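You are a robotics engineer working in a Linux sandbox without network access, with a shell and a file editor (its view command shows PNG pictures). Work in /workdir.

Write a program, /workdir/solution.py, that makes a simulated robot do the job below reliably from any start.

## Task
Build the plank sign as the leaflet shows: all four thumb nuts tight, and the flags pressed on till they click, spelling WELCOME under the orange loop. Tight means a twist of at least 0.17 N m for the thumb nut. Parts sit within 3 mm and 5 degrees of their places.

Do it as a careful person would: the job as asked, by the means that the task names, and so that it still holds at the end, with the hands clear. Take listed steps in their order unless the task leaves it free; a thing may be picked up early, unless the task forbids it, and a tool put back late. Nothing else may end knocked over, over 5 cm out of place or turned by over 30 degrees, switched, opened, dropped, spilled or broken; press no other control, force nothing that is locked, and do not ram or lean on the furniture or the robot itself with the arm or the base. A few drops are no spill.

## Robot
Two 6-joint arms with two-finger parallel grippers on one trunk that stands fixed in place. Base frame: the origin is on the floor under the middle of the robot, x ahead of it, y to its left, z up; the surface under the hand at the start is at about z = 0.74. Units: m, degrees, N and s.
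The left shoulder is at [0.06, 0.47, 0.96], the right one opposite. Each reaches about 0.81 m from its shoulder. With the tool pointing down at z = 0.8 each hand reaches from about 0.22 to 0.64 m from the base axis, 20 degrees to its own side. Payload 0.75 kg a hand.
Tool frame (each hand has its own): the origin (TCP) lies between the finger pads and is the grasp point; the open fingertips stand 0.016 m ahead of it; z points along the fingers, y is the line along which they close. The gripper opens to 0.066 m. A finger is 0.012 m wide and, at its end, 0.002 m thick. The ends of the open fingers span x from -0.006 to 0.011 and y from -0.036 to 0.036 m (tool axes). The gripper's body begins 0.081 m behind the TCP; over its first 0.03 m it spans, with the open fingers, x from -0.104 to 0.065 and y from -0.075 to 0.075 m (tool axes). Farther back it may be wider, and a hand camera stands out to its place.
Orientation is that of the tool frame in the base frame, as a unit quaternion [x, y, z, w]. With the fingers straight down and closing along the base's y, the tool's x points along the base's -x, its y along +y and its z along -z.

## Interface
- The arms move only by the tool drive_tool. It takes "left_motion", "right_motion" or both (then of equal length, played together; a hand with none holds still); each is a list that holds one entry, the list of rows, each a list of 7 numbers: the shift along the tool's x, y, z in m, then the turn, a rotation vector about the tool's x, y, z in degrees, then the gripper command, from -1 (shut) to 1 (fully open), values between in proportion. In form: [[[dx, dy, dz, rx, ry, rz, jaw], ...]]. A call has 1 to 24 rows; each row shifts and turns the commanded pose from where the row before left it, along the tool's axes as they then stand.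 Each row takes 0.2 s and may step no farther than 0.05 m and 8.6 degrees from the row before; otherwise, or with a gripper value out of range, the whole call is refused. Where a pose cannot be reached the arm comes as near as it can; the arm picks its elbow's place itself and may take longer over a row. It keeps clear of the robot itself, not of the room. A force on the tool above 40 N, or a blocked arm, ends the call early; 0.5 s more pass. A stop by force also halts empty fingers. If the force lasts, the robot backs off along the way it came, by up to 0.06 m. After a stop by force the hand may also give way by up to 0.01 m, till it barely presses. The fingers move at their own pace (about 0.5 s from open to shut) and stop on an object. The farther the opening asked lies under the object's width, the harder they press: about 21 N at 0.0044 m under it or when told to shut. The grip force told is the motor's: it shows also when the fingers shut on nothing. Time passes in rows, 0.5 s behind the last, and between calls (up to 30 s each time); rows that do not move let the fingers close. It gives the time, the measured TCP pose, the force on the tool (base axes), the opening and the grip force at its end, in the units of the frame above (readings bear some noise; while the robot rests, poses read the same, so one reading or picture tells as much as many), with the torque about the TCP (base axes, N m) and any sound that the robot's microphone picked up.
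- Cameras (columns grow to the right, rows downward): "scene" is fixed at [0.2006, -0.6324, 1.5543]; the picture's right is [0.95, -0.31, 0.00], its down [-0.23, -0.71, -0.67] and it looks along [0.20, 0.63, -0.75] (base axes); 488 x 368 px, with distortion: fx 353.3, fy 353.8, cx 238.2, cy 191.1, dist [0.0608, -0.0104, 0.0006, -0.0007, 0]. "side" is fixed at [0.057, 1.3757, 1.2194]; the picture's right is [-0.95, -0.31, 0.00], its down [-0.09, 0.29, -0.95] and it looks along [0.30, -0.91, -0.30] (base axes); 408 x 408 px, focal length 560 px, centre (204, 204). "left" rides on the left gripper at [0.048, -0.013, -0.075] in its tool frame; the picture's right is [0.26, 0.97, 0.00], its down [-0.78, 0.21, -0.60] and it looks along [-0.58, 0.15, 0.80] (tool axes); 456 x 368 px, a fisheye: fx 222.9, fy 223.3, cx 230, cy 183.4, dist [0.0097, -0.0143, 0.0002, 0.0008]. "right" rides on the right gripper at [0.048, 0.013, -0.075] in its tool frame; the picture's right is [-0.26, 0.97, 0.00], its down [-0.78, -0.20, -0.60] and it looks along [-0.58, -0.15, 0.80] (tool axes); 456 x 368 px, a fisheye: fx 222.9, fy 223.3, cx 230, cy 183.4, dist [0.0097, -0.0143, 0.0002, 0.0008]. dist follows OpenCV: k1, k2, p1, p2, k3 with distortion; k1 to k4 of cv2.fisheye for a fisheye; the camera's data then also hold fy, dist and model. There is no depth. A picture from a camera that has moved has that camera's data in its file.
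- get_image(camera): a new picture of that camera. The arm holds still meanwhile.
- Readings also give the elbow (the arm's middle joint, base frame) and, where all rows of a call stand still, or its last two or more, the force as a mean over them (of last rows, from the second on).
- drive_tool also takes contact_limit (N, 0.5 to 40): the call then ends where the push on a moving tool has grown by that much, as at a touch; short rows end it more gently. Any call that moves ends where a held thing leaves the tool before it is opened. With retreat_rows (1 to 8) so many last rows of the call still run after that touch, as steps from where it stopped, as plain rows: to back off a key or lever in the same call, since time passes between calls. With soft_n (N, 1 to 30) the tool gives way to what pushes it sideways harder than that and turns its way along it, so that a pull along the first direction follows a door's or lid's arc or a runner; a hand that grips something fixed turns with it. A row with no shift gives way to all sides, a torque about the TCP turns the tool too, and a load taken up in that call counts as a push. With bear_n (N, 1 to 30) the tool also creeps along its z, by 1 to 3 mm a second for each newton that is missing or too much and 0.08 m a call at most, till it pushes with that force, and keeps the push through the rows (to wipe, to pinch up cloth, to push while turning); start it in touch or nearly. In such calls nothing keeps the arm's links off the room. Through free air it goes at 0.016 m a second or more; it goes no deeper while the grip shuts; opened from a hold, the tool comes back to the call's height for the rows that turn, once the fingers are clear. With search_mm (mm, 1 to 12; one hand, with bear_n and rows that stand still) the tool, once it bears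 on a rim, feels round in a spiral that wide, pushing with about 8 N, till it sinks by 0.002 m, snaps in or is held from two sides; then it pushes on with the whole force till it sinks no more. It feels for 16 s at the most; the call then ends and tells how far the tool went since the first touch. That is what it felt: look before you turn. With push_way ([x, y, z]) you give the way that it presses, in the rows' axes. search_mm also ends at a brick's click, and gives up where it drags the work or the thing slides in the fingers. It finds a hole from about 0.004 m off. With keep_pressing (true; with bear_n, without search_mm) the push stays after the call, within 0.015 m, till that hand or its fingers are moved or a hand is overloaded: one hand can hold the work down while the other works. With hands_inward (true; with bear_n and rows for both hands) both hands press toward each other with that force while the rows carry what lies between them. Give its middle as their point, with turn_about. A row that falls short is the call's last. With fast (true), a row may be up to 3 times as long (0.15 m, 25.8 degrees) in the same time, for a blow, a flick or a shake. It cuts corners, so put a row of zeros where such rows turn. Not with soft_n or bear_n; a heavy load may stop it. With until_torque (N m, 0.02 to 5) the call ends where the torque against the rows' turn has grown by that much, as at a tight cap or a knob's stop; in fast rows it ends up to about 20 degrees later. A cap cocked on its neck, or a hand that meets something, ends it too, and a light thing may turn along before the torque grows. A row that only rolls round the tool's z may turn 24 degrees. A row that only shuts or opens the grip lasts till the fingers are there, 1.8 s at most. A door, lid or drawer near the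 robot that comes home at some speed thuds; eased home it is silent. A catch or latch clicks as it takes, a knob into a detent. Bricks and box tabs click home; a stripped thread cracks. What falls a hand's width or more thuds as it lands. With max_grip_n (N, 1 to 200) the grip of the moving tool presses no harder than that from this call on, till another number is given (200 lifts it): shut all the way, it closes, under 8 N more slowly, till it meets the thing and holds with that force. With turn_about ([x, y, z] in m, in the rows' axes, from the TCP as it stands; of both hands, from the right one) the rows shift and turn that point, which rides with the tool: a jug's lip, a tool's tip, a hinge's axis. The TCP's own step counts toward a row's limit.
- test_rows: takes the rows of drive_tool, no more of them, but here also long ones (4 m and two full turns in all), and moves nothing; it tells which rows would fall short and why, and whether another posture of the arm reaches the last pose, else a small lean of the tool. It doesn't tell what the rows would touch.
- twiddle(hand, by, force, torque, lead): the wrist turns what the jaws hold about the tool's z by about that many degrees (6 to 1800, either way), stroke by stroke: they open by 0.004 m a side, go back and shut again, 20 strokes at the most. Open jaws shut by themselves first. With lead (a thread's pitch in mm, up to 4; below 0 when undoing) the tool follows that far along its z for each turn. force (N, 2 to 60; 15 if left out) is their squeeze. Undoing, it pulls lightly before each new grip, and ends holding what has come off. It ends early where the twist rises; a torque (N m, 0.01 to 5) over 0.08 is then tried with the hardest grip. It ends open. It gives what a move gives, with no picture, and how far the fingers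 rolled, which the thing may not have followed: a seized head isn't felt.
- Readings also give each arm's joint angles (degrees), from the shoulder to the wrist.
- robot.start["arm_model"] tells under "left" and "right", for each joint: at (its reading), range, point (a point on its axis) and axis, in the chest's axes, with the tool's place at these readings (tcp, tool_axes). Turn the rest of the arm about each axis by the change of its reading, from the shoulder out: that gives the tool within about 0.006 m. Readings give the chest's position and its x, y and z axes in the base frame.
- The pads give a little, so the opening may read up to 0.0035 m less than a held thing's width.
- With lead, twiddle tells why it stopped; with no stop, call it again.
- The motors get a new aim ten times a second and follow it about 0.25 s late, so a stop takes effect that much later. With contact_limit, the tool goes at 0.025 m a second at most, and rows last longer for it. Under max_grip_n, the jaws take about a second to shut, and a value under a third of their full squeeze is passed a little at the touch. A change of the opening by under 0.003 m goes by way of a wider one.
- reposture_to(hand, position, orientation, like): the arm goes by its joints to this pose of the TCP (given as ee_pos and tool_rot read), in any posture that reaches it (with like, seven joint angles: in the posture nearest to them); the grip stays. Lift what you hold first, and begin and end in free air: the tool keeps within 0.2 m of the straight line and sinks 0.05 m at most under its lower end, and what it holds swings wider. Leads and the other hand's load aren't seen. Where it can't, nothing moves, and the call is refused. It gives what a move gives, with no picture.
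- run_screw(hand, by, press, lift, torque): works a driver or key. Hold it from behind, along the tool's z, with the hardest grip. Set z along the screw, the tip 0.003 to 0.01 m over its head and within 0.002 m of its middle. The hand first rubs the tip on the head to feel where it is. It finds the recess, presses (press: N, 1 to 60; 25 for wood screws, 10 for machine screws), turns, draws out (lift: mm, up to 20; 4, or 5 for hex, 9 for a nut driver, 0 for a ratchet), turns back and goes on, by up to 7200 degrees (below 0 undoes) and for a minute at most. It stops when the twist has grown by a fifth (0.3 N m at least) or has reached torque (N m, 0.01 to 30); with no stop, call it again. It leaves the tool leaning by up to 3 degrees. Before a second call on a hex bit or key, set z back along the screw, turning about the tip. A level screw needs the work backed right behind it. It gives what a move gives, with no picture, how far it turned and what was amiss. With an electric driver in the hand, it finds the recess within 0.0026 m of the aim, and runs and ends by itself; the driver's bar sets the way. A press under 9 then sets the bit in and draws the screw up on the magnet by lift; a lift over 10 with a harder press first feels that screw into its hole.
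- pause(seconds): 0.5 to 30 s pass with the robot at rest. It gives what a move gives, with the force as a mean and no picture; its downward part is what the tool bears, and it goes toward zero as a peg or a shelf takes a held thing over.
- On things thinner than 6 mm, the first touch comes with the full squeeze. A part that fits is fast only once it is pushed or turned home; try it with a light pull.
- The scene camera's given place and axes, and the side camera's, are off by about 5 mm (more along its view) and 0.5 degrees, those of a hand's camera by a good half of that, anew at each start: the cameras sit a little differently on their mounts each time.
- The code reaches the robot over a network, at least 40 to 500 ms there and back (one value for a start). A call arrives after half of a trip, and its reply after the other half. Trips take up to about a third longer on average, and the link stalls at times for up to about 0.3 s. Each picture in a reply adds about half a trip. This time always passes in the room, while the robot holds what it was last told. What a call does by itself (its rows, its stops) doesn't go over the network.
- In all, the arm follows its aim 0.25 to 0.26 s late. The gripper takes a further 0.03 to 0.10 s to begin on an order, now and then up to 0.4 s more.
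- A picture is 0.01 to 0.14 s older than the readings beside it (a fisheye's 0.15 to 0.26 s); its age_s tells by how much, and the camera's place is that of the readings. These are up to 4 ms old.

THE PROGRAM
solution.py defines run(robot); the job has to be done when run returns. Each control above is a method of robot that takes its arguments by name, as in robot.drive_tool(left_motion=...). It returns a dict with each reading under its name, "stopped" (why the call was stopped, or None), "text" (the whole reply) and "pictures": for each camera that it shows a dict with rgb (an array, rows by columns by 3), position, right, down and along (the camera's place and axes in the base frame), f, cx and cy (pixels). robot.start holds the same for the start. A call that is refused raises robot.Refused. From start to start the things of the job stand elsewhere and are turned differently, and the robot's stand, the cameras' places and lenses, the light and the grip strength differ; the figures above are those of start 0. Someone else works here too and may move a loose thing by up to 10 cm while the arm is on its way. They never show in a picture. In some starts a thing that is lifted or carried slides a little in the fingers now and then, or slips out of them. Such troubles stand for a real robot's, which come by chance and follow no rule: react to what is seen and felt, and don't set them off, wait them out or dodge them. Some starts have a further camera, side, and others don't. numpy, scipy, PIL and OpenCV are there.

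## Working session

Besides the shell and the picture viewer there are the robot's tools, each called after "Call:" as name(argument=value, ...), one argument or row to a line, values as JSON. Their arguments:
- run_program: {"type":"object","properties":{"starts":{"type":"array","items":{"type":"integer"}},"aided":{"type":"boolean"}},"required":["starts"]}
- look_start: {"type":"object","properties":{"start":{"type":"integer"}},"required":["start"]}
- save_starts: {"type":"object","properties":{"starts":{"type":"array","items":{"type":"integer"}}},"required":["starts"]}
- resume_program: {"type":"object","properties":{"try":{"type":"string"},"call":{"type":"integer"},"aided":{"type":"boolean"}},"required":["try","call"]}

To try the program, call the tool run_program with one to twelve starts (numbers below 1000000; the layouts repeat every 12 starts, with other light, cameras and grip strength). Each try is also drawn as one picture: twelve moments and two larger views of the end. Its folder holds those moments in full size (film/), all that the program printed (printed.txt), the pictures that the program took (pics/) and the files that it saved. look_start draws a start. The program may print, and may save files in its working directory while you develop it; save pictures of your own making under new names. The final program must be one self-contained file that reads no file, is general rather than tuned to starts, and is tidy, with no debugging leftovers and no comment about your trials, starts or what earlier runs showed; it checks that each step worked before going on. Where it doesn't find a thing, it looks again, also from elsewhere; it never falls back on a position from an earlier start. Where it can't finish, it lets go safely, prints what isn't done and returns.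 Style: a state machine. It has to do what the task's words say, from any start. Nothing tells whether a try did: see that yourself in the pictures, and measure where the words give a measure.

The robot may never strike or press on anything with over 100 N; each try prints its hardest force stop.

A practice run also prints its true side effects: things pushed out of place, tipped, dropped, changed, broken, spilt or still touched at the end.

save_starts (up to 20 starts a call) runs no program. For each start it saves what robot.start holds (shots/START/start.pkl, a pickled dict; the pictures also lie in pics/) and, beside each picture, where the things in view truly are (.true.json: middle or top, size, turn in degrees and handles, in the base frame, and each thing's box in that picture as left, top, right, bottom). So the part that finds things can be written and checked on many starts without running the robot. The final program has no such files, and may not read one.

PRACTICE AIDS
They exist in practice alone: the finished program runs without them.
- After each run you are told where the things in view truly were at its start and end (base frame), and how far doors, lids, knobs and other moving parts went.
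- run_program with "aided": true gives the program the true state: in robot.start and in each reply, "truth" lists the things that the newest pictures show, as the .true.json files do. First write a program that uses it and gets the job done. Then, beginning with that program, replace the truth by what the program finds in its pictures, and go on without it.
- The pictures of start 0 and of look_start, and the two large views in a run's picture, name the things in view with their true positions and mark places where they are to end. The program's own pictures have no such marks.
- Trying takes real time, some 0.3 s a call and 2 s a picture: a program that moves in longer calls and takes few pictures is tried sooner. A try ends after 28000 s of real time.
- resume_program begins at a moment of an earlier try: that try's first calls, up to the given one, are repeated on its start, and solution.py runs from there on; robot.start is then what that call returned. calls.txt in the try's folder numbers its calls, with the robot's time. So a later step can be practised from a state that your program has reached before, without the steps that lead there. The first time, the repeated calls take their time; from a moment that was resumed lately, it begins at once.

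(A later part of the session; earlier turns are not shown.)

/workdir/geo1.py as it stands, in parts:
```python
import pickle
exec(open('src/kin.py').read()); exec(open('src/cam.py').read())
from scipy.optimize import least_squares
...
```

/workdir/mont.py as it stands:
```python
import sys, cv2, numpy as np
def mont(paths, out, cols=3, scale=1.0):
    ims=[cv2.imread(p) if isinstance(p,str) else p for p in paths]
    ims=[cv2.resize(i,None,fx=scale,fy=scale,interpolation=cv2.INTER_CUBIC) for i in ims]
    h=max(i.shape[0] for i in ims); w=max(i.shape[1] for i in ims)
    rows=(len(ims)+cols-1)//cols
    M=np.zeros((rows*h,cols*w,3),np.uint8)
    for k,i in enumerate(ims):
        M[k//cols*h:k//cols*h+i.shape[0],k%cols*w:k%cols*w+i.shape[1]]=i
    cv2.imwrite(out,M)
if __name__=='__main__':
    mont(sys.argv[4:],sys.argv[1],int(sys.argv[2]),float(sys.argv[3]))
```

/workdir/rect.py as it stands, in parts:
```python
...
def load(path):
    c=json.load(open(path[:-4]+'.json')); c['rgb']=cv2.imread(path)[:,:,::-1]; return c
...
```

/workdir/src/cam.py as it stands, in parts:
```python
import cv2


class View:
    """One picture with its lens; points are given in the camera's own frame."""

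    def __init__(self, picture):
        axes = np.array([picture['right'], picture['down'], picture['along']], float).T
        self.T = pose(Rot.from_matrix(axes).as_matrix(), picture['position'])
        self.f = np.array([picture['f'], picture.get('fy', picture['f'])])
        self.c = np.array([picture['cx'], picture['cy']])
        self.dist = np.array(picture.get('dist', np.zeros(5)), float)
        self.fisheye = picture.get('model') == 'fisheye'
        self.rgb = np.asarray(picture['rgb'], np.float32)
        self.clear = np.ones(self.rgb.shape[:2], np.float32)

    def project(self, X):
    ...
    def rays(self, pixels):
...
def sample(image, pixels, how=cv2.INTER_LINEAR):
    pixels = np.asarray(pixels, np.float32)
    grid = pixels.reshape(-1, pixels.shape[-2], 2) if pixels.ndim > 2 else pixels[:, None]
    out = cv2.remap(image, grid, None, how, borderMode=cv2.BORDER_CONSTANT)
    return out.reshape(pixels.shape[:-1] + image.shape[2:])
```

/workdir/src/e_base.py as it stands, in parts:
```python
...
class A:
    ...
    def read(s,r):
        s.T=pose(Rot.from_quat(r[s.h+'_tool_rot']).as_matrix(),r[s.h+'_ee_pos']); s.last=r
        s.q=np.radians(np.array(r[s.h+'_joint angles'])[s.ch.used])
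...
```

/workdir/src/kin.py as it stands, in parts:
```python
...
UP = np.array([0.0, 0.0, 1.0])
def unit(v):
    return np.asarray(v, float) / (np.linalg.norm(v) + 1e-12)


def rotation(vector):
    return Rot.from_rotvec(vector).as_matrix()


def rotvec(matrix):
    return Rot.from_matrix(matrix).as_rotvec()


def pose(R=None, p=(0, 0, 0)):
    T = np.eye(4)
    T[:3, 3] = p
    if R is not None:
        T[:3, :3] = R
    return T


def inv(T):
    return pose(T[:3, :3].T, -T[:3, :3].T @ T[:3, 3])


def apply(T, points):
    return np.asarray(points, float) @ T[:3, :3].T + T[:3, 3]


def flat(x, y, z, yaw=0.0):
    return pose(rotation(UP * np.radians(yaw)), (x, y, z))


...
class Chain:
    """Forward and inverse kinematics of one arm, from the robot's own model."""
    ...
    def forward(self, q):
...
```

```bash
cd /workdir; cat > geo5.py <<'E'
from geo2 import *
v=View(Pz[47]['pic']); X=inv(Pz[47]['T'])@v.T
def px(a): return np.array([(a[0]-1.5)/4,100+(a[1]-1.5)/4])
pts={'tip+':[(654,84),(801,110),(1216,218),(1091,185)],'tip-':[(645,165),(789,188),(1186,288),(1063,255)],
'holetip':[(580,210),(742,255),(1256,360),(1118,322)],'knee':[(328,250),(606,312),(1535,497),(1378,462)],
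'holebase':[(330,808),(543,872),None,None],'screw':[(110,675),(423,800),(1616,835),(1450,870)],'cylout':[(8,147),(200,188),(1740,507),(1650,488)],
'cylin':[(215,213),(548,285),None,None],'cross':[(145,186),(345,225),None,None],'cylbase':[(78,525),(408,648),(1680,738),(1525,757)],'cylbaseout':[None,(45,515),(1785,715),(1695,733)]}
ws=[(-1,.066),(-1,.033),(1,.066),(1,.033)]
for k,p in pts.items():
    def f(x): return np.concatenate([v.project(apply(inv(X),[x[0],s*(w/2+x[1]),x[2]]))-px(q) for q,(s,w) in zip(p,ws) if q])
    r=least_squares(f,[0,0,0],x_scale=.01); print(k,r.x*1000,r.fun)
# inner back edge on the plane y=0
for q,(s,w) in (((645,165),ws[0]),((500,470),ws[0]),((360,835),ws[0]),((1230,520),ws[2]),((1272,895),ws[2]),((1115,895),ws[3])):
    d=X[:3,:3]@v.rays(px(q)); t=(s*w/2-X[1,3])/d[1]; print((X[:3,3]+t*d)*1000)
E
python3 geo5.py
```

```text
tip+ [ 9.13 -0.   14.09] [-0.23 -0.58 -0.13  0.61  0.17  0.26 -0.46 -0.44]
tip- [ 0.34 -0.57 12.15] [-0.14 -0.87 -0.2   0.97  0.28 -0.29 -0.52  0.03]
holetip [ 3.1   1.8  -4.99] [-0.94  0.16  0.85 -2.18 -0.19  0.33 -0.82  1.62]
knee [ 20.27   5.61 -40.4 ] [-0.91 -0.68  0.22 -0.41  0.68 -0.07 -1.73  0.95]
holebase [-16.38   6.72 -56.95] [ 0.05 -0.15 -0.04  0.14]
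screw [ 13.25   7.35 -63.76] [-0.96 -0.96  0.34  0.28 -0.29  0.13 -0.67  0.44]
cylout [ 25.81  26.51 -44.91] [ 1.17 -0.74 -0.26 -0.92  0.74  1.45 -0.61  1.2 ]
cylin [ 26.87   6.13 -48.09] [ 0.07 -0.3  -0.06  0.27]
cross [ 19.49  22.73 -37.27] [ 0.15 -0.66 -0.13  0.6 ]
cylbase [ 20.22   7.46 -60.86] [-1.3  -1.35  0.42  0.39 -0.58 -0.02 -0.87  0.75]
cylbaseout [ 20.83  24.95 -61.36] [ 0.42 -0.96  0.48  0.57 -0.14  1.11]
[ -1.79 -33.    15.27]
[ -5.38 -33.   -30.3 ]
[ -5.94 -33.   -60.96]
[ -7.08  33.   -18.57]
[-14.75  33.   -54.68]
[-10.88  16.5  -55.36]
```

```bash
cd /workdir; cat > src/shapes.py <<'E'
MM = 0.001
DEG = np.pi / 180
TABLE = 0.740
END, ROW, PEG_PITCH = 144 * MM, 42 * MM, 36.6 * MM
HOLE, POST = 3.5 * MM, 3.0 * MM
STUD_HEIGHT, DOWEL_HEIGHT, PEG_HEIGHT = 22 * MM, 13 * MM, 7.5 * MM


def box(length, width):
    return np.array([[-1, -1], [1, -1], [1, 1], [-1, 1]]) * [length / 2, width / 2] * MM


def ring(radius, count):
    turn = np.arange(count) * 2 * np.pi / count
    return radius * np.c_[np.cos(turn), np.sin(turn)]


class Shape:
    """A convex prism whose top face is z = 0, with holes in it and posts (x, y, height, tip radius) on it."""

    def __init__(self, outline, height, holes=(), posts=(), hole_radius=HOLE):
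        self.outline, self.height = np.array(outline, float), height
        self.holes, self.posts, self.hole_radius = holes, posts, hole_radius
        self.sides = np.roll(self.outline, -1, 0) - self.outline
        self.lengths = np.linalg.norm(self.sides, axis=1)
        self.normals = np.c_[self.sides[:, 1], -self.sides[:, 0]] / self.lengths[:, None]
        self.offsets = (self.normals * self.outline).sum(1)
        self.radius = np.linalg.norm(self.outline, axis=1).max()

    def distance(self, points):
        return (np.asarray(points)[..., :2] @ self.normals.T - self.offsets).max(-1)

    def hides(self, eye, points, margin):
        normals = np.vstack([np.c_[self.normals, np.zeros(len(self.normals))], UP, -UP])
        room = np.r_[self.offsets + margin, -0.7 * MM, self.height] - normals @ eye
        rate = (points - eye) @ normals.T
        t = room / np.where(np.abs(rate) < 1e-12, 1e-12, rate)
        return np.where(rate < 0, t, 0).max(1) < np.where(rate >= 0, t, 1).min(1).clip(max=1)


STUDS = [(x, y) for x in (-END, END) for y in (-ROW, ROW)]
PLANK_HOLES = [(-END, 0), (END, 0)]
BOARD = Shape(box(310, 120), 14 * MM, posts=[(x, y, STUD_HEIGHT, 2.5 * MM) for x, y in STUDS]
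              + [(x, 0, DOWEL_HEIGHT, 2 * MM) for x in (-END, END)])
PLANK = Shape(box(314, 41), 8 * MM, PLANK_HOLES)
ARROW = Shape(np.array([[-157, -20.5], [157, -20.5], [174, 0], [157, 20.5], [-157, 20.5]]) * MM, 8 * MM, PLANK_HOLES,
              [(k * PEG_PITCH, 0, PEG_HEIGHT, 1.5 * MM) for k in range(-3, 4)])
STRAP = Shape(box(120, 20), 5 * MM, [(-ROW, 0), (0, 0), (ROW, 0)])
NUT = Shape(ring(12.4 * MM, 16), 13 * MM, [(0, 0)], hole_radius=3.2 * MM)
FLAG = Shape(np.array([[-16, 23], [-16, -11], [0, -23], [16, -11], [16, 23]]) * MM, 12 * MM)
E
cat > src/fit.py <<'E'
OUTLINE, CREASE, IN_HOLE, ON_POST = range(4)


def shifted(T, twist):
    return pose(rotation(twist[3:]) @ T[:3, :3], T[:3, 3] + twist[:3])


def difference(T, base):
    return np.r_[T[:3, 3] - base[:3, 3], rotvec(T[:3, :3] @ base[:3, :3].T)]


def tint(rgb):
    """Colour apart from brightness: red against green, and blue against green."""
    level = np.log(np.maximum(rgb, 0) + 10)
    return np.stack([level[..., 0] - level[..., 1], level[..., 2] - level[..., 1]], -1)


def lift(xy, z=0.0):
    xy = np.asarray(xy, float)
    return np.concatenate([xy, np.broadcast_to(z, xy.shape[:-1])[..., None]], -1)


def edge_points(shape, eye, focal, holes=True):
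    """Points on the edges that are seen from the eye: place, tangent, a point just inside, kind, blur in pixels."""
    rows = []

    def add(P, tangent, inward, kind, doubt=0.0):
        rows.append(np.c_[P, np.broadcast_to(tangent, P.shape), P + 0.2 * MM * inward, np.full(len(P), kind),
                          np.broadcast_to(doubt, len(P))])

    def pixels(P, step, tangent):
        ray = P - eye
        across = np.cross(ray, tangent)
        return focal * np.abs(across @ step) / np.linalg.norm(across, axis=1) / np.linalg.norm(ray, axis=1)

    for a, side, length, normal in zip(shape.outline, shape.sides, shape.lengths, lift(shape.normals)):
        count = max(1, int(length / (3 * MM)))
        P = lift(a + side * ((np.arange(count) + 0.5) / count)[:, None])
        tangent = lift(side / length)
        if (eye - P[0]) @ normal < 0:
            add(P, tangent, -normal, OUTLINE)
            continue
        wall = pixels(P, UP * shape.height, tangent)
        wide = wall > 3.5
        add(P[wide], tangent, -normal, CREASE)
        add(P[wide] - UP * shape.height, tangent, UP, OUTLINE, 0.3)
        add(P[~wide] - UP * shape.height * 0.6, tangent, -normal, OUTLINE, wall[~wide] * 0.6)
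    around = lift(ring(1.0, 12))
    for centre in shape.holes if holes else ():
        add(lift(centre) + around * shape.hole_radius, np.cross(UP, around), around, IN_HOLE)
    for x, y, height, tip in shape.posts:
        away = unit([x - eye[0], y - eye[1], 0])
        heights = np.arange(1 * MM, height - 1.9 * MM, 1.5 * MM)
        if np.hypot(x - eye[0], y - eye[1]) > 0.2 * (eye[2] - height):
            for side in (np.cross(UP, away), np.cross(away, UP)):
                add(lift(np.tile([x, y], (len(heights), 1)), heights) + side * POST, UP, -side, ON_POST)
        far, near = around[around @ away > 0.3], around[around @ away < -0.3]
        add([x, y, height] + far * tip, np.cross(UP, far), -far, ON_POST, 0.3)
        add([x, y, 0] + near * POST, np.cross(UP, near), -near, ON_POST, 0.3)
    rows = np.vstack(rows)
    return rows[:, :3], rows[:, 3:6], rows[:, 6:9], rows[:, 9].astype(int), rows[:, 10]


def find_edges(view, X, tangents, inner, reach):
    """Looks across each expected edge; gives its strongest steps with the colours on both sides."""
    at = view.project(X)
    along = view.project(X + 0.2 * MM * tangents) - at
    spacing = np.linalg.norm(along, axis=1) * 15
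    along /= np.linalg.norm(along, axis=1)[:, None] + 1e-12
    normal = np.c_[along[:, 1], -along[:, 0]]
    normal *= np.where(((view.project(inner) - at) * normal).sum(1) > 0, -1, 1)[:, None]
    steps = np.arange(-reach - 2.5, reach + 2.6, 0.5)
    line = at[:, None] + steps[:, None] * normal[:, None]
    colour = sum(sample(view.rgb, line + k * along[:, None], cv2.INTER_CUBIC) for k in (-1.2, 0, 1.2)) / 3
    clear = sample(view.clear, line)[:, 5:-5] > 0.99
    level = np.sqrt(np.maximum(colour, 0) + 10)
    narrow = level[:, 7:-3] - level[:, 3:-7]
    strength = np.linalg.norm(narrow, axis=2)
    soft = np.minimum(np.linalg.norm(level[:, 10:] - level[:, 7:-3], axis=2),
                      np.linalg.norm(level[:, 3:-7] - level[:, :-10], axis=2))
    peak = np.zeros_like(clear)
    peak[:, 1:-1] = (strength[:, 1:-1] > strength[:, :-2]) & (strength[:, 1:-1] >= strength[:, 2:])
    sharp = np.maximum(strength - 0.8 * soft, 0) * (peak & clear)
    best = np.argsort(-sharp, 1)[:, :4].clip(1, strength.shape[1] - 2)
    row = np.arange(len(X))[:, None]
    a, b, c = (strength[row, best + k] for k in (-1, 0, 1))
    offset = steps[5:-5][best] + 0.25 * np.clip((a - c) / (a - 2 * b + c - 1e-9), -2, 2)
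    return dict(at=at, normal=normal, offset=offset, strength=sharp[row, best], spacing=spacing,
                inside=colour[row, best + 1], outside=colour[row, best + 9])


class Edges:
    """The edges of one thing in one picture."""

    def __init__(self, view, thing, others, reach):
        self.view, self.thing, self.count = view, thing, 0
        frame = inv(view.T) @ thing.seen_in(view)
        eye = inv(frame)[:3, 3]
        if eye[2] < 0.01:
            return
        P, tangent, inner, kind, doubt = edge_points(thing.shape, eye, view.f[0], not thing.mounted)
        X = apply(frame, P)
        keep = (X[:, 2] > 0.02) & (sample(view.clear, view.project(X)) > 0.99)
        for other in others:
            if other is not thing and keep.any():
                into = inv(other.seen_in(view)) @ view.T
                keep &= ~other.shape.hides(into[:3, 3], apply(into, X), 1.5 * MM)
        self.count = int(keep.sum())
        if not self.count:
            return
        self.P, self.kind, self.doubt = P[keep], kind[keep], doubt[keep]
        found = find_edges(view, X[keep], tangent[keep] @ frame[:3, :3].T, apply(frame, inner[keep]), reach)
        self.normal = found['normal']
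        self.place = (found['at'] * self.normal).sum(1)[:, None] + found['offset']
        self.share = np.where(self.kind < IN_HOLE, np.minimum(1, found['spacing'] / 4), 0.7)
        self.merit = self.judge(found, frame)
        self.noise = view.grain / (found['strength'] + 1e-3)

    def judge(self, found, frame):
        view, thing = self.view, self.thing
        inside, outside = tint(found['inside']), tint(found['outside'])
        merit = np.minimum(found['strength'] / (3 * view.grain), 1) ** 2 * np.sqrt(found['strength'])
        face = view.project(apply(frame, self.P[self.kind <= CREASE] * [0.8, 0.6, 0]))
        face = face[sample(view.clear, face) > 0.99] if len(face) else face
        if thing.shape is BOARD:
            greyer = (inside - outside) @ [-0.6, 0.8]
            return merit * np.where((self.kind == ON_POST)[:, None], np.clip(0.4 + np.abs(greyer) * 6, 0, 1), 1)
        if len(face) > 3:
            own = np.median(tint(sample(view.rgb, face)), axis=0)
            spread = 0.12 + 0.3 * np.linalg.norm(own)
            like_in, like_out = (np.exp(-0.5 * ((side - own) ** 2).sum(2) / spread ** 2) for side in (inside, outside))
            gates = [0.03 + like_in * (1.05 - like_out), 0.03 + 0.5 * like_in * like_out,
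                     like_in * (found['inside'].sum(2) > found['outside'].sum(2)),
                     like_out * (found['inside'].sum(2) > found['outside'].sum(2))]
            merit = merit * np.choose(self.kind[:, None], gates)
        return merit

    def equations(self, slack):
        """Weighted distances to the best edges, and how they change with a shift and a turn about the origin."""
        view = self.view
        world = apply(self.thing.seen_in(view), self.P)
        X = apply(inv(view.T), world)
        at = (view.project(X) * self.normal).sum(1)
        slope = np.stack([(view.project(X + 1e-5 * axis) * self.normal).sum(1) - at for axis in view.T[:3, :3]], 1) / 1e-5
        miss = at[:, None] - self.place
        variance = 0.16 + self.doubt[:, None] ** 2 + np.minimum(self.noise, 3) ** 2
        near = 1 / (1 + miss ** 2 / (slack ** 2 + 2 * variance))
        vote = self.merit * near ** 2
        row, best = np.arange(len(at)), vote.argmax(1)
        trust = vote[row, best] / (vote.sum(1) + 0.02) * near[row, best] ** 2
        self.miss = miss[row, best]
        self.hit = (np.abs(self.miss) < 1.2 + self.doubt) & (self.merit[row, best] > 0.08)
        weight = np.sqrt(self.share * trust / (variance[row, best] + 0.1 * slack ** 2))
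        return self.miss * weight, slope * weight[:, None], world


def adjust(views, things, reaches, others=(), shared=None):
    """Moves the things, and a little the cameras, till the modelled edges lie on those in the pictures.

    shared maps an arm to the spread of the unknowns that all of its pictures have in common (see View.lever).
    """
    shared = shared or {}
    slots, size = {}, 0
    for key, width in [(t, 6) for t in things] + [(v, 6) for v in views] + [(a, len(s)) for a, s in shared.items()]:
        slots[key] = slice(size, size + width)
        size += width
    common = {arm: np.zeros(len(spread)) for arm, spread in shared.items()}
    own = {view: np.zeros(6) for view in views}
    for view in views:
        view.correct(np.zeros(6))
    for reach in reaches:
        groups = [Edges(view, thing, list(things) + list(others), reach) for view in views for thing in things]
        groups = [group for group in groups if group.count]
        for slack in np.geomspace(0.7 * reach, max(0.2 * reach, 0.5), 4):
            H, g = np.zeros((size, size)), np.zeros(size)

            def add(where, J, r):
                H[np.ix_(where, where)] += J.T @ J
                g[where] += J.T @ r

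            index = np.arange(size)
            for thing in things:
                add(index[slots[thing]], *thing.expectation())
            for view in views:
                add(index[slots[view]], np.diag(1 / view.spread), own[view] / view.spread)
            for arm, spread in shared.items():
                add(index[slots[arm]], np.diag(1 / spread), common[arm] / spread)
            for group in groups:
                r, slope, world = group.equations(slack)
                view, thing, blocks = group.view, group.thing, []
                while thing in slots:
                    frame = thing.base_in(view)[:3, :3]
                    arm = world - thing.seen_in(view)[:3, 3]
                    blocks.append((thing, np.c_[slope @ frame, np.cross(arm, slope) @ frame]))
                    thing = thing.parent
                if view.arm is None or thing is not view.arm:
                    J = -np.c_[slope, np.cross(world - view.tool[:3, 3], slope)]
                    blocks += [(view, J)] + ([(view.arm, J @ view.lever)] if view.arm in shared else [])
                add(np.concatenate([index[slots[key]] for key, _ in blocks]), np.hstack([J for _, J in blocks]), r)
            step = -np.linalg.solve(H, g)
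            for thing in things:
                thing.local = shifted(thing.local, step[slots[thing]])
            for arm in shared:
                common[arm] += step[slots[arm]]
            for view in views:
                own[view] += step[slots[view]]
                view.correct(own[view] + (view.lever @ common[view.arm] if view.arm in shared else 0))
    covariance = np.linalg.inv(H)
    for thing in things:
        mine = [group for group in groups if group.thing is thing]
        thing.support = sum(group.share.sum() for group in mine)
        thing.match = sum((group.share * group.hit).sum() for group in mine) / max(thing.support, 1e-6)
        thing.error = np.sqrt(np.diag(covariance)[slots[thing]])
    for view in views:
        view.groups = [group for group in groups if group.view is view]
        view.error = np.sqrt(np.diag(covariance)[slots[view]])
    return common


class Thing:
    """A part of the sign. Its pose is kept in the frame of its parent: the table (None), the board or a hand."""

    def __init__(self, name, shape, local=None):
        self.name, self.shape = name, shape
        self.parent, self.mounted = None, False
        self.local = self.expected = local
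        self.spread = np.array([20 * MM, 20 * MM, 0.3 * MM, 0.1 * DEG, 0.1 * DEG, 20 * DEG])
        self.support = self.match = 0.0

    def base_in(self, view):
        return np.eye(4) if self.parent is None else self.parent.seen_in(view)

    def seen_in(self, view):
        return self.base_in(view) @ self.local

    @property
    def T(self):
        return self.seen_in(None)

    def expect(self, local, *spread):
        self.local, self.expected = local.copy(), local.copy()
        self.spread = np.array(spread) * [MM, MM, MM, DEG, DEG, DEG]

    def expectation(self):
        return np.diag(1 / self.spread), difference(self.local, self.expected) / self.spread
E
python3 - <<'E'
s=open('src/cam.py').read()
s=s.replace("def __init__(self, picture):","def __init__(self, picture, arm=None):")
s=s.replace("""        self.clear = np.ones(self.rgb.shape[:2], np.float32)
""","""        self.arm, self.tool, self.mount = arm, self.T, np.eye(4)
        self.clear = np.zeros(self.rgb.shape[:2], np.float32)
        self.clear[3:-3, 3:-3] = 1
        if arm is not None:
            self.joints, self.mount = arm.joints, arm.mount
            self.tool = arm.believed(self.T @ inv(arm.nominal_mount), arm.joints)
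            self.mask_fingers(arm.width)
        self.reckoned, self.lever = self.tool, np.eye(6)
        self.spread = np.array([0.15 * MM] * 3 + [0.06 * DEG] * 3)
        self.correct(np.zeros(6))
        level = np.sqrt(self.rgb + 10)
        rough = np.linalg.norm(level - cv2.blur(level, (5, 5)), axis=2)
        self.grain = 0.03 + 0.7 * float(np.median(rough[self.clear > 0]))

    def correct(self, twist):
        self.tool = shifted(self.reckoned, twist)
        self.T = self.tool @ self.mount

    def mask_fingers(self, width):
        rows, columns = np.indices(self.clear.shape)
        self.clear[np.hypot(columns - self.c[0], rows - self.c[1]) > LENS_FIELD * self.f[0]] = 0
        for side in (-1, 1):
            for hull in FINGER_HULLS:
                corners = apply(inv(self.mount), (hull + [0, width / 2, 0]) * [1, side, 1])
                share = np.linspace(0, 1, 7)[:, None, None, None]
                lines = self.project((corners[:, None] * share + corners * (1 - share)).reshape(-1, 3))
                outline = cv2.convexHull(np.round(lines).astype(np.int32))
                cv2.fillConvexPoly(self.clear, outline, 0)
                cv2.polylines(self.clear, [outline], True, 0, 9)
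""")
s=s.replace("import cv2\n","""import cv2

LENS_FIELD = 1.02
FINGER_HULLS = [np.array(hull) * MM for hull in (
    [(9.5, 0, 15), (-2, 0, 15), (9.5, 2, 15), (-2, 2, 15), (20.5, 5.6, -40), (20, 23.5, -40), (-20, 6.7, -57),
     (-20, 25, -57)],
    [(x, y, z) for y in (6, 27) for x, z in ((19, -38), (26, -44), (27.5, -52), (21, -62), (21, -70), (-22, -70),
                                             (-22, -55))])]
""")
open('src/cam.py','w').write(s)
E
cat > dev.py <<'E'
import pickle,sys,glob
for f in ('kin','shapes','cam','fit'): exec(open(f'/workdir/src/{f}.py').read())
from mont import mont
np.set_printoptions(precision=2,suppress=True,linewidth=200)
SC=np.array([MM]*3+[DEG]*3)
def draw(v,scale=2,gam=.8):
    im=np.ascontiguousarray(((v.rgb[:,:,::-1]/255)**gam*255*(0.55+0.45*v.clear[...,None])).astype(np.uint8)); im=cv2.resize(im,None,fx=scale,fy=scale,interpolation=cv2.INTER_CUBIC)
    for g in getattr(v,'groups',[]):
        u=v.project(apply(inv(v.T)@g.thing.seen_in(v),g.P))
        for p,h in zip((u+.5)*scale-.5,g.hit): cv2.circle(im,(int(p[0]*16),int(p[1]*16)),12,(255,255,0) if h else (0,0,255),-1,cv2.LINE_AA,4)
    return im
def truth_things(truth):
    out=[]
    for t in truth:
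        n=t['name']; x,y,z=t['centre']; yaw=t['yaw']; top=t['foot_top_z'][1]
        if 'board' in n: T=flat(x,y,.754,yaw)@pose(None,(0,-.0205,0)); s=BOARD
        elif 'black' in n: T=flat(x,y,top-.0075,yaw)@pose(None,(-.0085,0,0)); s=ARROW
        elif 'plank' in n: T=flat(x,y,top,yaw); s=PLANK
        elif 'strap' in n: T=flat(x,y,top,yaw+90); s=STRAP
        elif 'nut' in n: T=flat(x,y,top,yaw); s=NUT
        else: T=flat(x,y,top,yaw); s=FLAG
        if t['tilt']: continue
        th=Thing(n,s); th.expect(T,.4,.4,.3,.05,.05,.3)
        if s is BOARD: th.expect(T,1,1,3,.05,.05,.3)
        out.append(th)
    return out
E
cat > cal1.py <<'E'
from dev import *
class FA:
    def believed(s,T,q): return T
for st in map(int,sys.argv[1:]):
    log=pickle.load(open(f'runs/005_start{st}/log.pkl','rb')); S=log[0]['start']
    things=truth_things(S['truth']); out=[]
    for h in('left','right'):
        a=FA(); ch=Chain(S['arm_model'][h],np.array(S['chest position']))
        a.mount=a.nominal_mount=inv(ch.home)@View(S['pictures'][h]).T
        vs=[]
        for l in log:
            if l['kind']=='pic' and l['h']==h:
                a.joints=l['q']; a.width=l['w']; v=View(l['pic'],a); v.lever=ch.forward(l['q'])[1]; vs.append(v); v.spread=SC*[.5,.5,.5,.1,.1,.1]
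                v.lever=np.c_[v.lever,np.eye(6)[:,:3],np.r_[v.tool[:3,:3],np.zeros((3,3))]]
        for t in things: t.keep=t.spread.copy(); t.spread=t.spread*.01
        c=adjust(vs,things,(30,20,12,8,5),shared={a:np.r_[[3*DEG]*6,[.02]*6]})
        print(st,h,c[a][:6]/DEG,c[a][6:]/MM)
        for t in things: t.spread=t.keep
        for v in vs: v.raw=v.reckoned; v.reckoned=v.tool; v.spread=SC*[4,4,4,1,1,1]
        out+=vs
    adjust(out,things,(6,4,3))
    print([(t.name[:8],round(t.match,2)) for t in things]); print(things[0].T[:3,3]*1000, difference(things[0].T,things[0].expected)/SC)
    for v in out: print((v.raw[:3,3]*100).round(),np.degrees(v.joints).round(),difference(v.tool,v.raw)/SC,(v.error/SC).round(2)[[2,3,4]],round(v.grain,2))
    pickle.dump([(v.raw,v.tool,v.joints,v.error,v.arm is a) for v in out],open(f'v/cal{st}.pkl','wb'))
    mont([draw(out[i]) for i in (1,2,6,14)],'v/a.png',2,1)
E
time python3 cal1.py 0
```

```text
0 left [ 0.14 -0.06 -0.16  0.04 -0.75  3.19] [-4.34  1.46 -0.32 -1.11 -0.66  1.53]
0 right [ 0.02  0.32 -0.28 -0.31  0.4   1.91] [ 2.01  0.34  0.15 -0.43  0.41 -1.92]
[('sign bac', np.float64(0.95)), ('purple p', np.float64(0.97)), ('black pl', np.float64(0.92)), ('green pl', np.float64(0.97)), ('end stra', np.float64(0.95)), ('end stra', np.float64(0.89)), ('thumb nu', np.float64(0.82)), ('thumb nu', np.float64(0.84)), ('thumb nu', np.float64(0.92)), ('thumb nu', np.float64(0.88)), ('orange l', np.float64(0.95)), ('cream le', np.float64(0.99)), ('purple l', np.float64(0.95)), ('green le', np.float64(0.95)), ('yellow l', np.float64(0.98)), ('pink let', np.float64(0.93))]
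[451.18 173.26 753.41] [ 0.68 -0.38 -0.59 -0.05 -0.05 -0.42]
[36. 10. 95.] [49. 36. 59.  5. 99. 19.] [-2.89 -4.13 -3.13  0.41 -1.08  2.8 ] [0.29 0.05 0.08] 0.09
[41. 25. 89.] [ 33.  27.  86.  -2.  83. -11.] [-1.01 -3.77 -2.23  0.5  -1.41  2.89] [0.18 0.04 0.06] 0.08
[41. 25. 84.] [ 32.  23. 103.   0.  55. -58.] [-0.98 -2.71 -1.31 -0.29 -0.65  2.94] [0.2  0.03 0.09] 0.07
[41. 25. 84.] [ 29.  15. 120.  13.  28. -27.] [ 0.25 -2.26 -0.29 -1.08 -0.18  2.72] [0.16 0.04 0.05] 0.08
[41. 29. 84.] [ 27.  19. 109.   1.  52.  71.] [ 1.21 -1.53 -1.92  0.01 -0.72  3.03] [0.17 0.04 0.05] 0.08
[44. 46. 87.] [  0.  15. 108.   1.  58.  90.] [ 0.37  0.92 -0.38  0.33 -0.69  3.06] [0.15 0.06 0.06] 0.08
[45. 47. 90.] [ 0. 21. 94.  1. 80.  0.] [ 0.89 -0.03 -0.68  0.98 -0.64  3.18] [0.15 0.06 0.06] 0.09
[54. 47. 84.] [ 0. 34. 83.  1. 64.  0.] [ 0.88 -0.06 -0.22  0.11 -0.5   3.11] [0.15 0.05 0.09] 0.09
[45. 46. 81.] [  0.  22. 110.   1.  49.   0.] [ 1.8  -0.38  0.05  0.28 -0.74  3.2 ] [0.13 0.04 0.04] 0.09
[33. 46. 82.] [  0.   5. 137.   1.  38.  -0.] [ 1.47 -0.51 -0.23  0.34 -0.73  3.19] [0.16 0.05 0.04] 0.09
[34. 59. 84.] [-24.   8. 127.   1.  46. -25.] [ 0.31  2.43  0.    0.26 -0.78  3.28] [0.22 0.07 0.06] 0.08
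[44. 46. 85.] [  0.  17. 110.   1.  53. -90.] [-0.59 -0.23  0.04  0.09 -0.89  3.09] [0.14 0.03 0.05] 0.09
[45. 46. 85.] [   0.   17.  110.    1.   53. -169.] [-0.63  1.09  0.52 -0.09 -0.99  3.25] [0.14 0.05 0.06] 0.09
[ 33. -42.  93.] [  9.  -1. 118.   3.  78.   7.] [ 2.36  0.93  2.36 -1.02  0.   -1.51] [0.89 0.18 0.23] 0.1
[ 50. -36.  93.] [12. 32. 70.  4. 93. 12.] [ 2.9   1.74  2.04 -1.23  0.44 -1.69] [0.77 0.21 0.38] 0.09
[ 32. -15.  93.] [50. 24. 83.  3. 88.  9.] [ 3.17  1.1   0.21 -1.03 -0.3  -1.83] [0.36 0.09 0.13] 0.1
[32. -0. 90.] [61. 40. 59.  0. 81. 20.] [ 1.97 -1.88 -0.26 -0.49 -0.28 -1.67] [0.36 0.05 0.1 ] 0.09
[ 32. -15.  82.] [ 51.  25. 104.  -0.  51. -39.] [ 1.86  0.36  0.15 -0.49 -0.22 -1.85] [0.26 0.03 0.08] 0.09
[ 45. -25.  82.] [30. 30. 95.  0. 55. 74.] [ 2.09 -0.61  0.94 -0.92 -0.02 -1.51] [0.48 0.27 0.12] 0.08
[ 55. -15.  83.] [34. 39. 79. -3. 37.  6.] [ 1.99 -1.21  1.08 -0.42  1.38 -2.07] [1.14 0.26 0.45] 0.08
real	0m12.396s
user	0m12.408s
sys	0m0.292s
```

View /workdir/v/a.png

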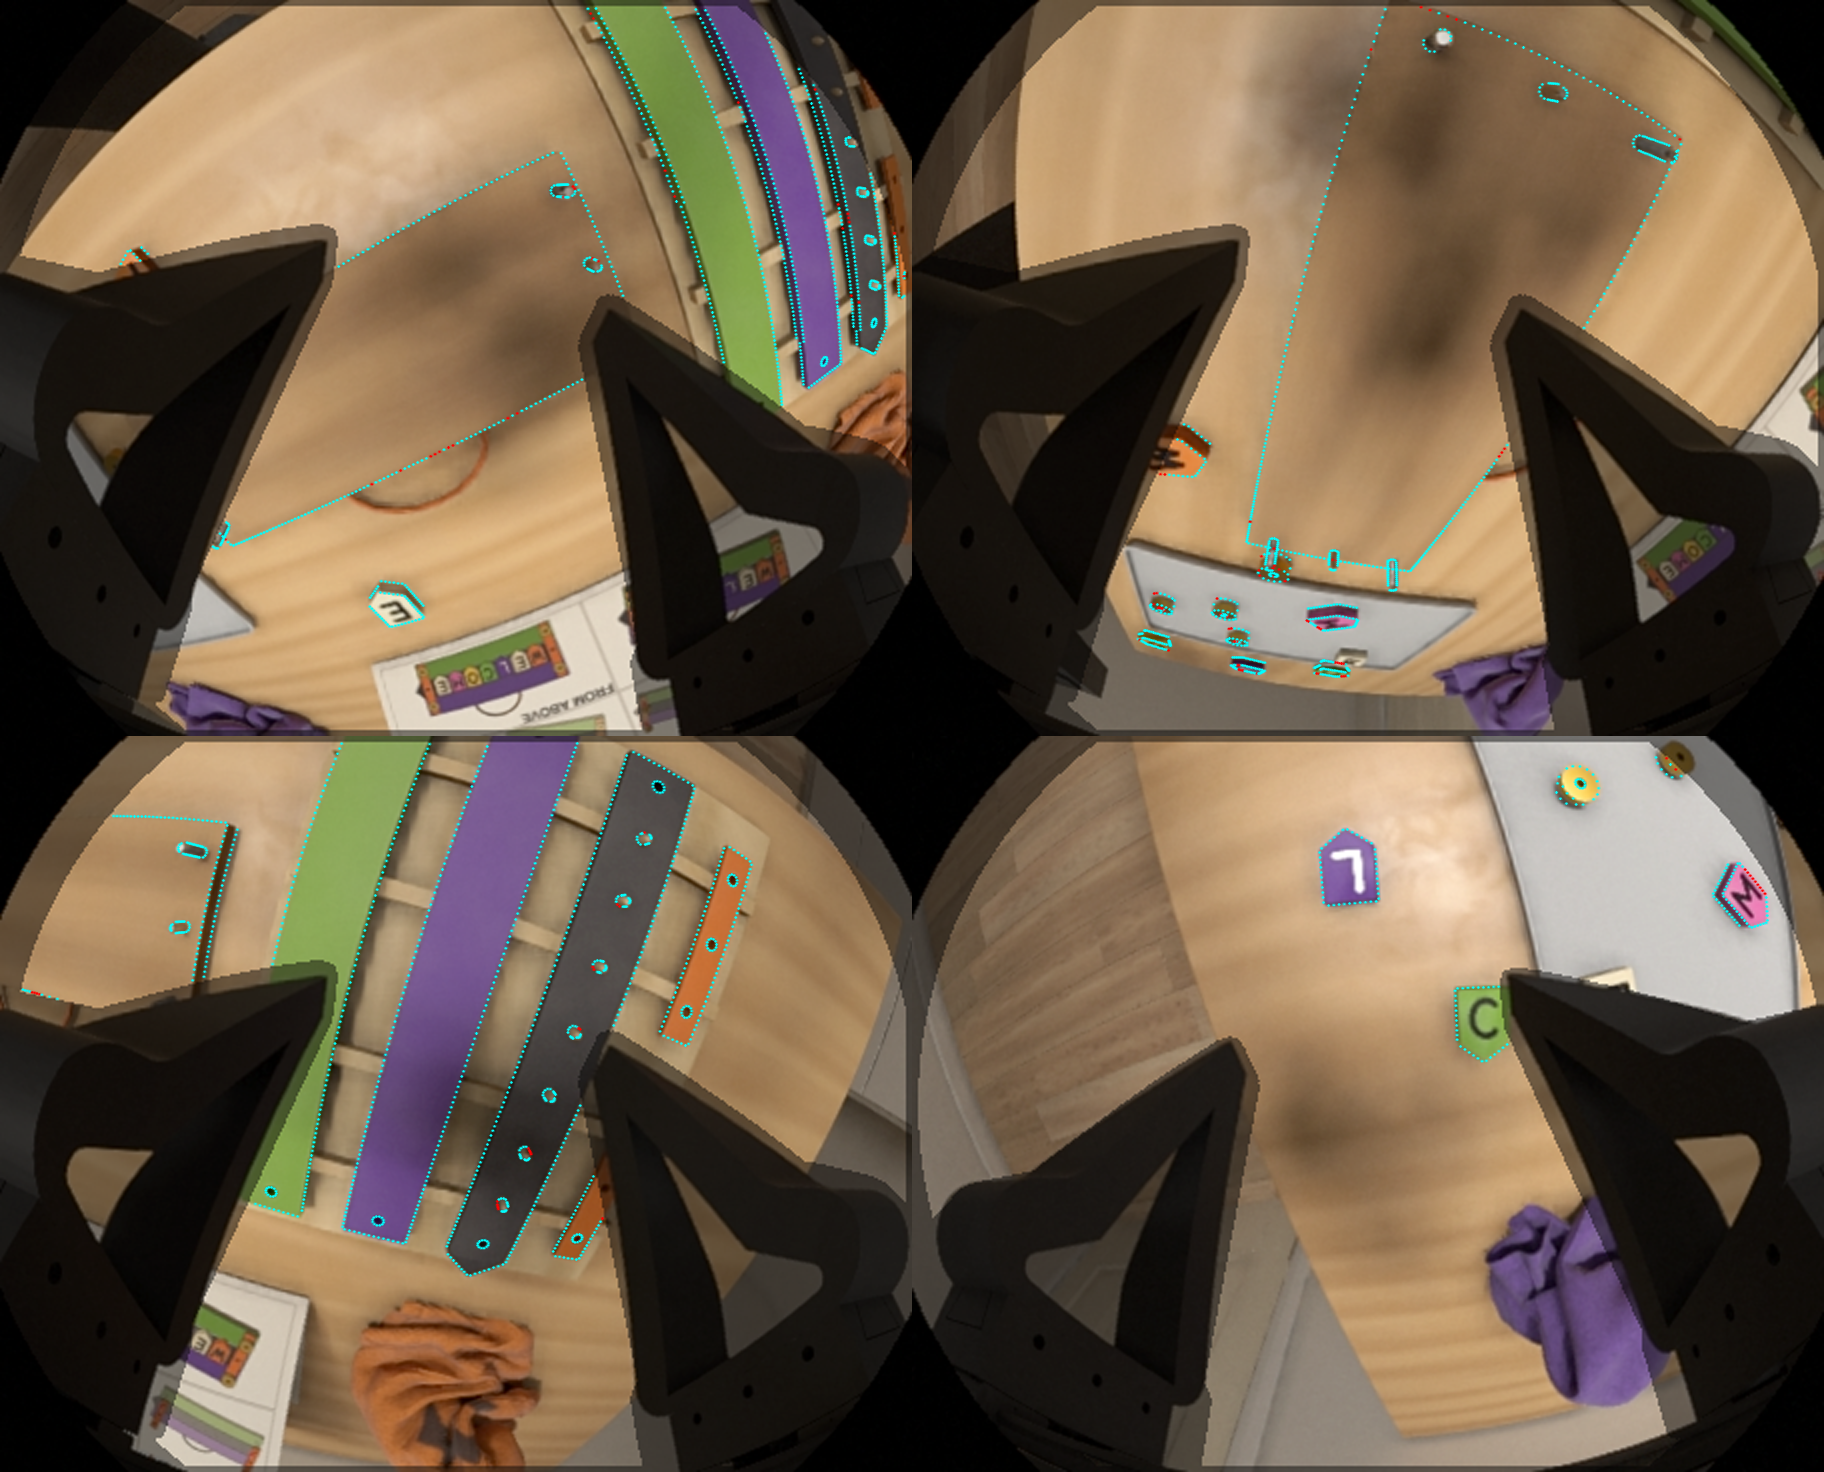

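```bash
cd /workdir; (python3 cal1.py 2 4 > v/o1.txt &  python3 cal1.py 7 8 > v/o2.txt; wait); cat v/o1.txt v/o2.txt | grep -E "left|right|sign" | sed 's/np.float64//g; s/[(),'"'"']//g' | cut -c1-300; cat > cal2.py <<'E'
from dev import *
class FA:
    def believed(s,T,q): return T
log=pickle.load(open(f'runs/004_start0/log.pkl','rb')); S=pickle.load(open(f'runs/005_start0/log.pkl','rb'))[0]['start']
things=truth_things(S['truth'])[:6]
a=FA(); h='left'; ch=Chain(S['arm_model'][h],np.array(S['chest position']))
a.mount=a.nominal_mount=inv(ch.home)@View(S['pictures'][h]).T
vs=[]
for l in log:
    if l['kind']=='pic' and l['tag']=='hyst':
        a.joints=l['q']; a.width=l['w']; v=View(l['pic'],a); vs.append(v); v.raw=v.reckoned; v.reckoned=shifted(v.raw,SC*[1.5,-.5,0,.3,-.74,3.2]); v.spread=SC*[4,4,4,1,1,1]
adjust(vs,things,(6,4,3))
D=np.array([difference(v.tool,v.raw)/SC for v in vs])
for v,d in zip(vs,D): print(v.raw[:3,3]*1000,d-D.mean(0))
print(D.std(0))
E
python3 cal2.py
```

```text
2 left [ 0.5   0.36 -0.66 -2.31 -0.09 -3.9 ] [-2.79 -1.7  -3.01 -2.27 -0.24 -3.63]
2 right [ 0.26  0.59 -0.45 -1.11 -0.34 -1.72] [-2.43 -0.56  1.72 -0.54  1.97 -1.75]
[sign bac 0.91 purple p 0.98 black pl 0.82 green pl 0.97 end stra 0.94 end stra 0.91 thumb nu 0.71 thumb nu 0.74 thumb nu 0.9 thumb nu 0.78 orange l 0.88 cream le 0.97 purple l 0.95 green le 0.94 yellow l 0.72 pink let 0.92]
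4 left [ 0.2   1.01 -1.41 -1.89  1.34  1.37] [-2.01 -1.96  0.86 -0.79  2.04 -0.78]
4 right [-0.55 -0.23 -1.16  1.87  0.6   1.13] [-4.38 -0.34 -9.65  3.78 -6.17 -8.64]
[sign bac 0.95 purple p 0.98 green pl 0.97 end stra 0.94 end stra 0.92 thumb nu 0.86 thumb nu 0.74 thumb nu 0.87 thumb nu 0.9 orange l 0.96 cream le 0.99 purple l 0.98 green le 0.99 yellow l 0.99 pink let 0.91]
7 left [ 1.5  -0.48 -0.7  -5.43  1.45  0.12] [  0.51  -5.29 -12.45   3.14  -2.41 -10.19]
7 right [ 1.72 -0.08  3.1  -3.76 -2.71  1.08] [11.77 -1.45 15.31  0.68  2.08  3.57]
[sign bac 0.92 purple p 0.97 black pl 0.93 green pl 0.98 end stra 0.95 end stra 0.92 thumb nu 0.68 thumb nu 0.72 thumb nu 0.72 thumb nu 0.75 orange l 0.83 cream le 0.85 purple l 0.95 green le 0.91 yellow l 0.99 pink let 0.91]
8 left [ 1.21  0.82 -0.87 -4.57 -0.24 -1.53] [-2.89 -3.14 -1.61 -2.75  1.39 -0.36]
8 right [ 0.43 -0.14 -1.03 -1.56  1.22 -0.36] [ -3.42  -0.89 -10.97  -0.34  -0.1   -8.6 ]
[sign bac 0.91 purple p 0.95 black pl 0.91 green pl 0.96 end stra 0.9 end stra 0.88 thumb nu 0.72 thumb nu 0.75 thumb nu 0.83 thumb nu 0.87 orange l 0.95 cream le 0.98 purple l 0.95 green le 0.94 yellow l 0.97 pink let 0.95]
[399.75 417.13 825.69] [ 0.05  0.03 -0.12  0.06  0.05 -0.01]
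[401.35 417.09 826.67] [-0.01 -0.1  -0.15  0.03  0.02  0.02]
[407.61 416.18 829.72] [ 0.22 -0.04  0.25 -0.02  0.03  0.02]
[404.58 416.9  827.91] [0.36 0.03 0.16 0.01 0.04 0.02]
[398.84 417.67 825.49] [0.09 0.06 0.02 0.06 0.01 0.02]
[394.94 417.84 826.16] [-0.09  0.08 -0.12  0.05 -0.03  0.01]
[389.95 418.15 826.07] [-0.61 -0.04 -0.18  0.1  -0.07 -0.07]
[392.05 418.11 827.25] [-0.49 -0.19 -0.03  0.05 -0.07 -0.06]
[397.9  416.99 829.9 ] [-0.17  0.07  0.08 -0.02 -0.   -0.01]
[398.86 420.23 829.93] [ 0.16  0.09  0.05 -0.01  0.01  0.  ]
[399.86 425.12 829.93] [ 0.02  0.21 -0.07  0.03  0.01  0.03]
[399.43 423.11 830.02] [ 0.2   0.37 -0.16  0.01  0.02  0.04]
[398.93 417.89 830.02] [ 0.05  0.17  0.03 -0.04  0.    0.01]
[398.72 413.71 830.22] [-0.01 -0.15  0.03 -0.05 -0.01 -0.01]
[398.59 408.49 830.36] [-0.22 -0.03  0.23 -0.1   0.01  0.01]
[399.3  411.04 830.26] [-0.08 -0.35  0.27 -0.06  0.   -0.  ]
[399.99 414.85 830.35] [ 0.09 -0.08  0.19 -0.06  0.03  0.01]
[398.23 416.25 830.59] [ 0.02 -0.02  0.08 -0.01  0.01  0.01]
[396.38 416.59 833.02] [-0.04  0.09  0.34 -0.04  0.03 -0.02]
[398.43 416.27 833.76] [ 0.15  0.21  0.13 -0.04 -0.01 -0.02]
[401.53 416.4  832.36] [-0.02 -0.12  0.14 -0.07  0.03  0.02]
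[401.74 416.23 828.14] [ 0.06  0.08  0.07 -0.05  0.02  0.02]
[401.75 416.48 823.32] [ 0.09 -0.14 -0.29  0.    0.01  0.  ]
[400.09 416.65 822.78] [ 0.24 -0.06 -0.04  0.02 -0.06 -0.  ]
[397.85 417.13 824.74] [-0.01 -0.11 -0.16  0.04 -0.02  0.01]
[398.14 417.35 825.11] [-0.06 -0.04 -0.05  0.02 -0.01 -0.02]
[398.21 416.88 825.8 ] [ 0.03  0.01 -0.17 -0.03  0.02  0.  ]
[398.35 417.3  826.1 ] [ 0.1   0.06 -0.19  0.02 -0.02 -0.03]
[398.63 417.37 826.17] [-0.1  -0.06  0.08  0.01 -0.03 -0.01]
[397.89 417.07 826.7 ] [-0.08  0.12 -0.06  0.04 -0.02  0.01]
[398.47 416.9  826.89] [-0.01 -0.19 -0.01  0.01 -0.01  0.  ]
[398.8  417.26 827.49] [ 0.05 -0.05 -0.26  0.02  0.   -0.02]
[398.71 416.81 827.6 ] [ 0.02  0.08 -0.07  0.    0.02  0.01]
[0.18 0.14 0.16 0.04 0.03 0.02]
```

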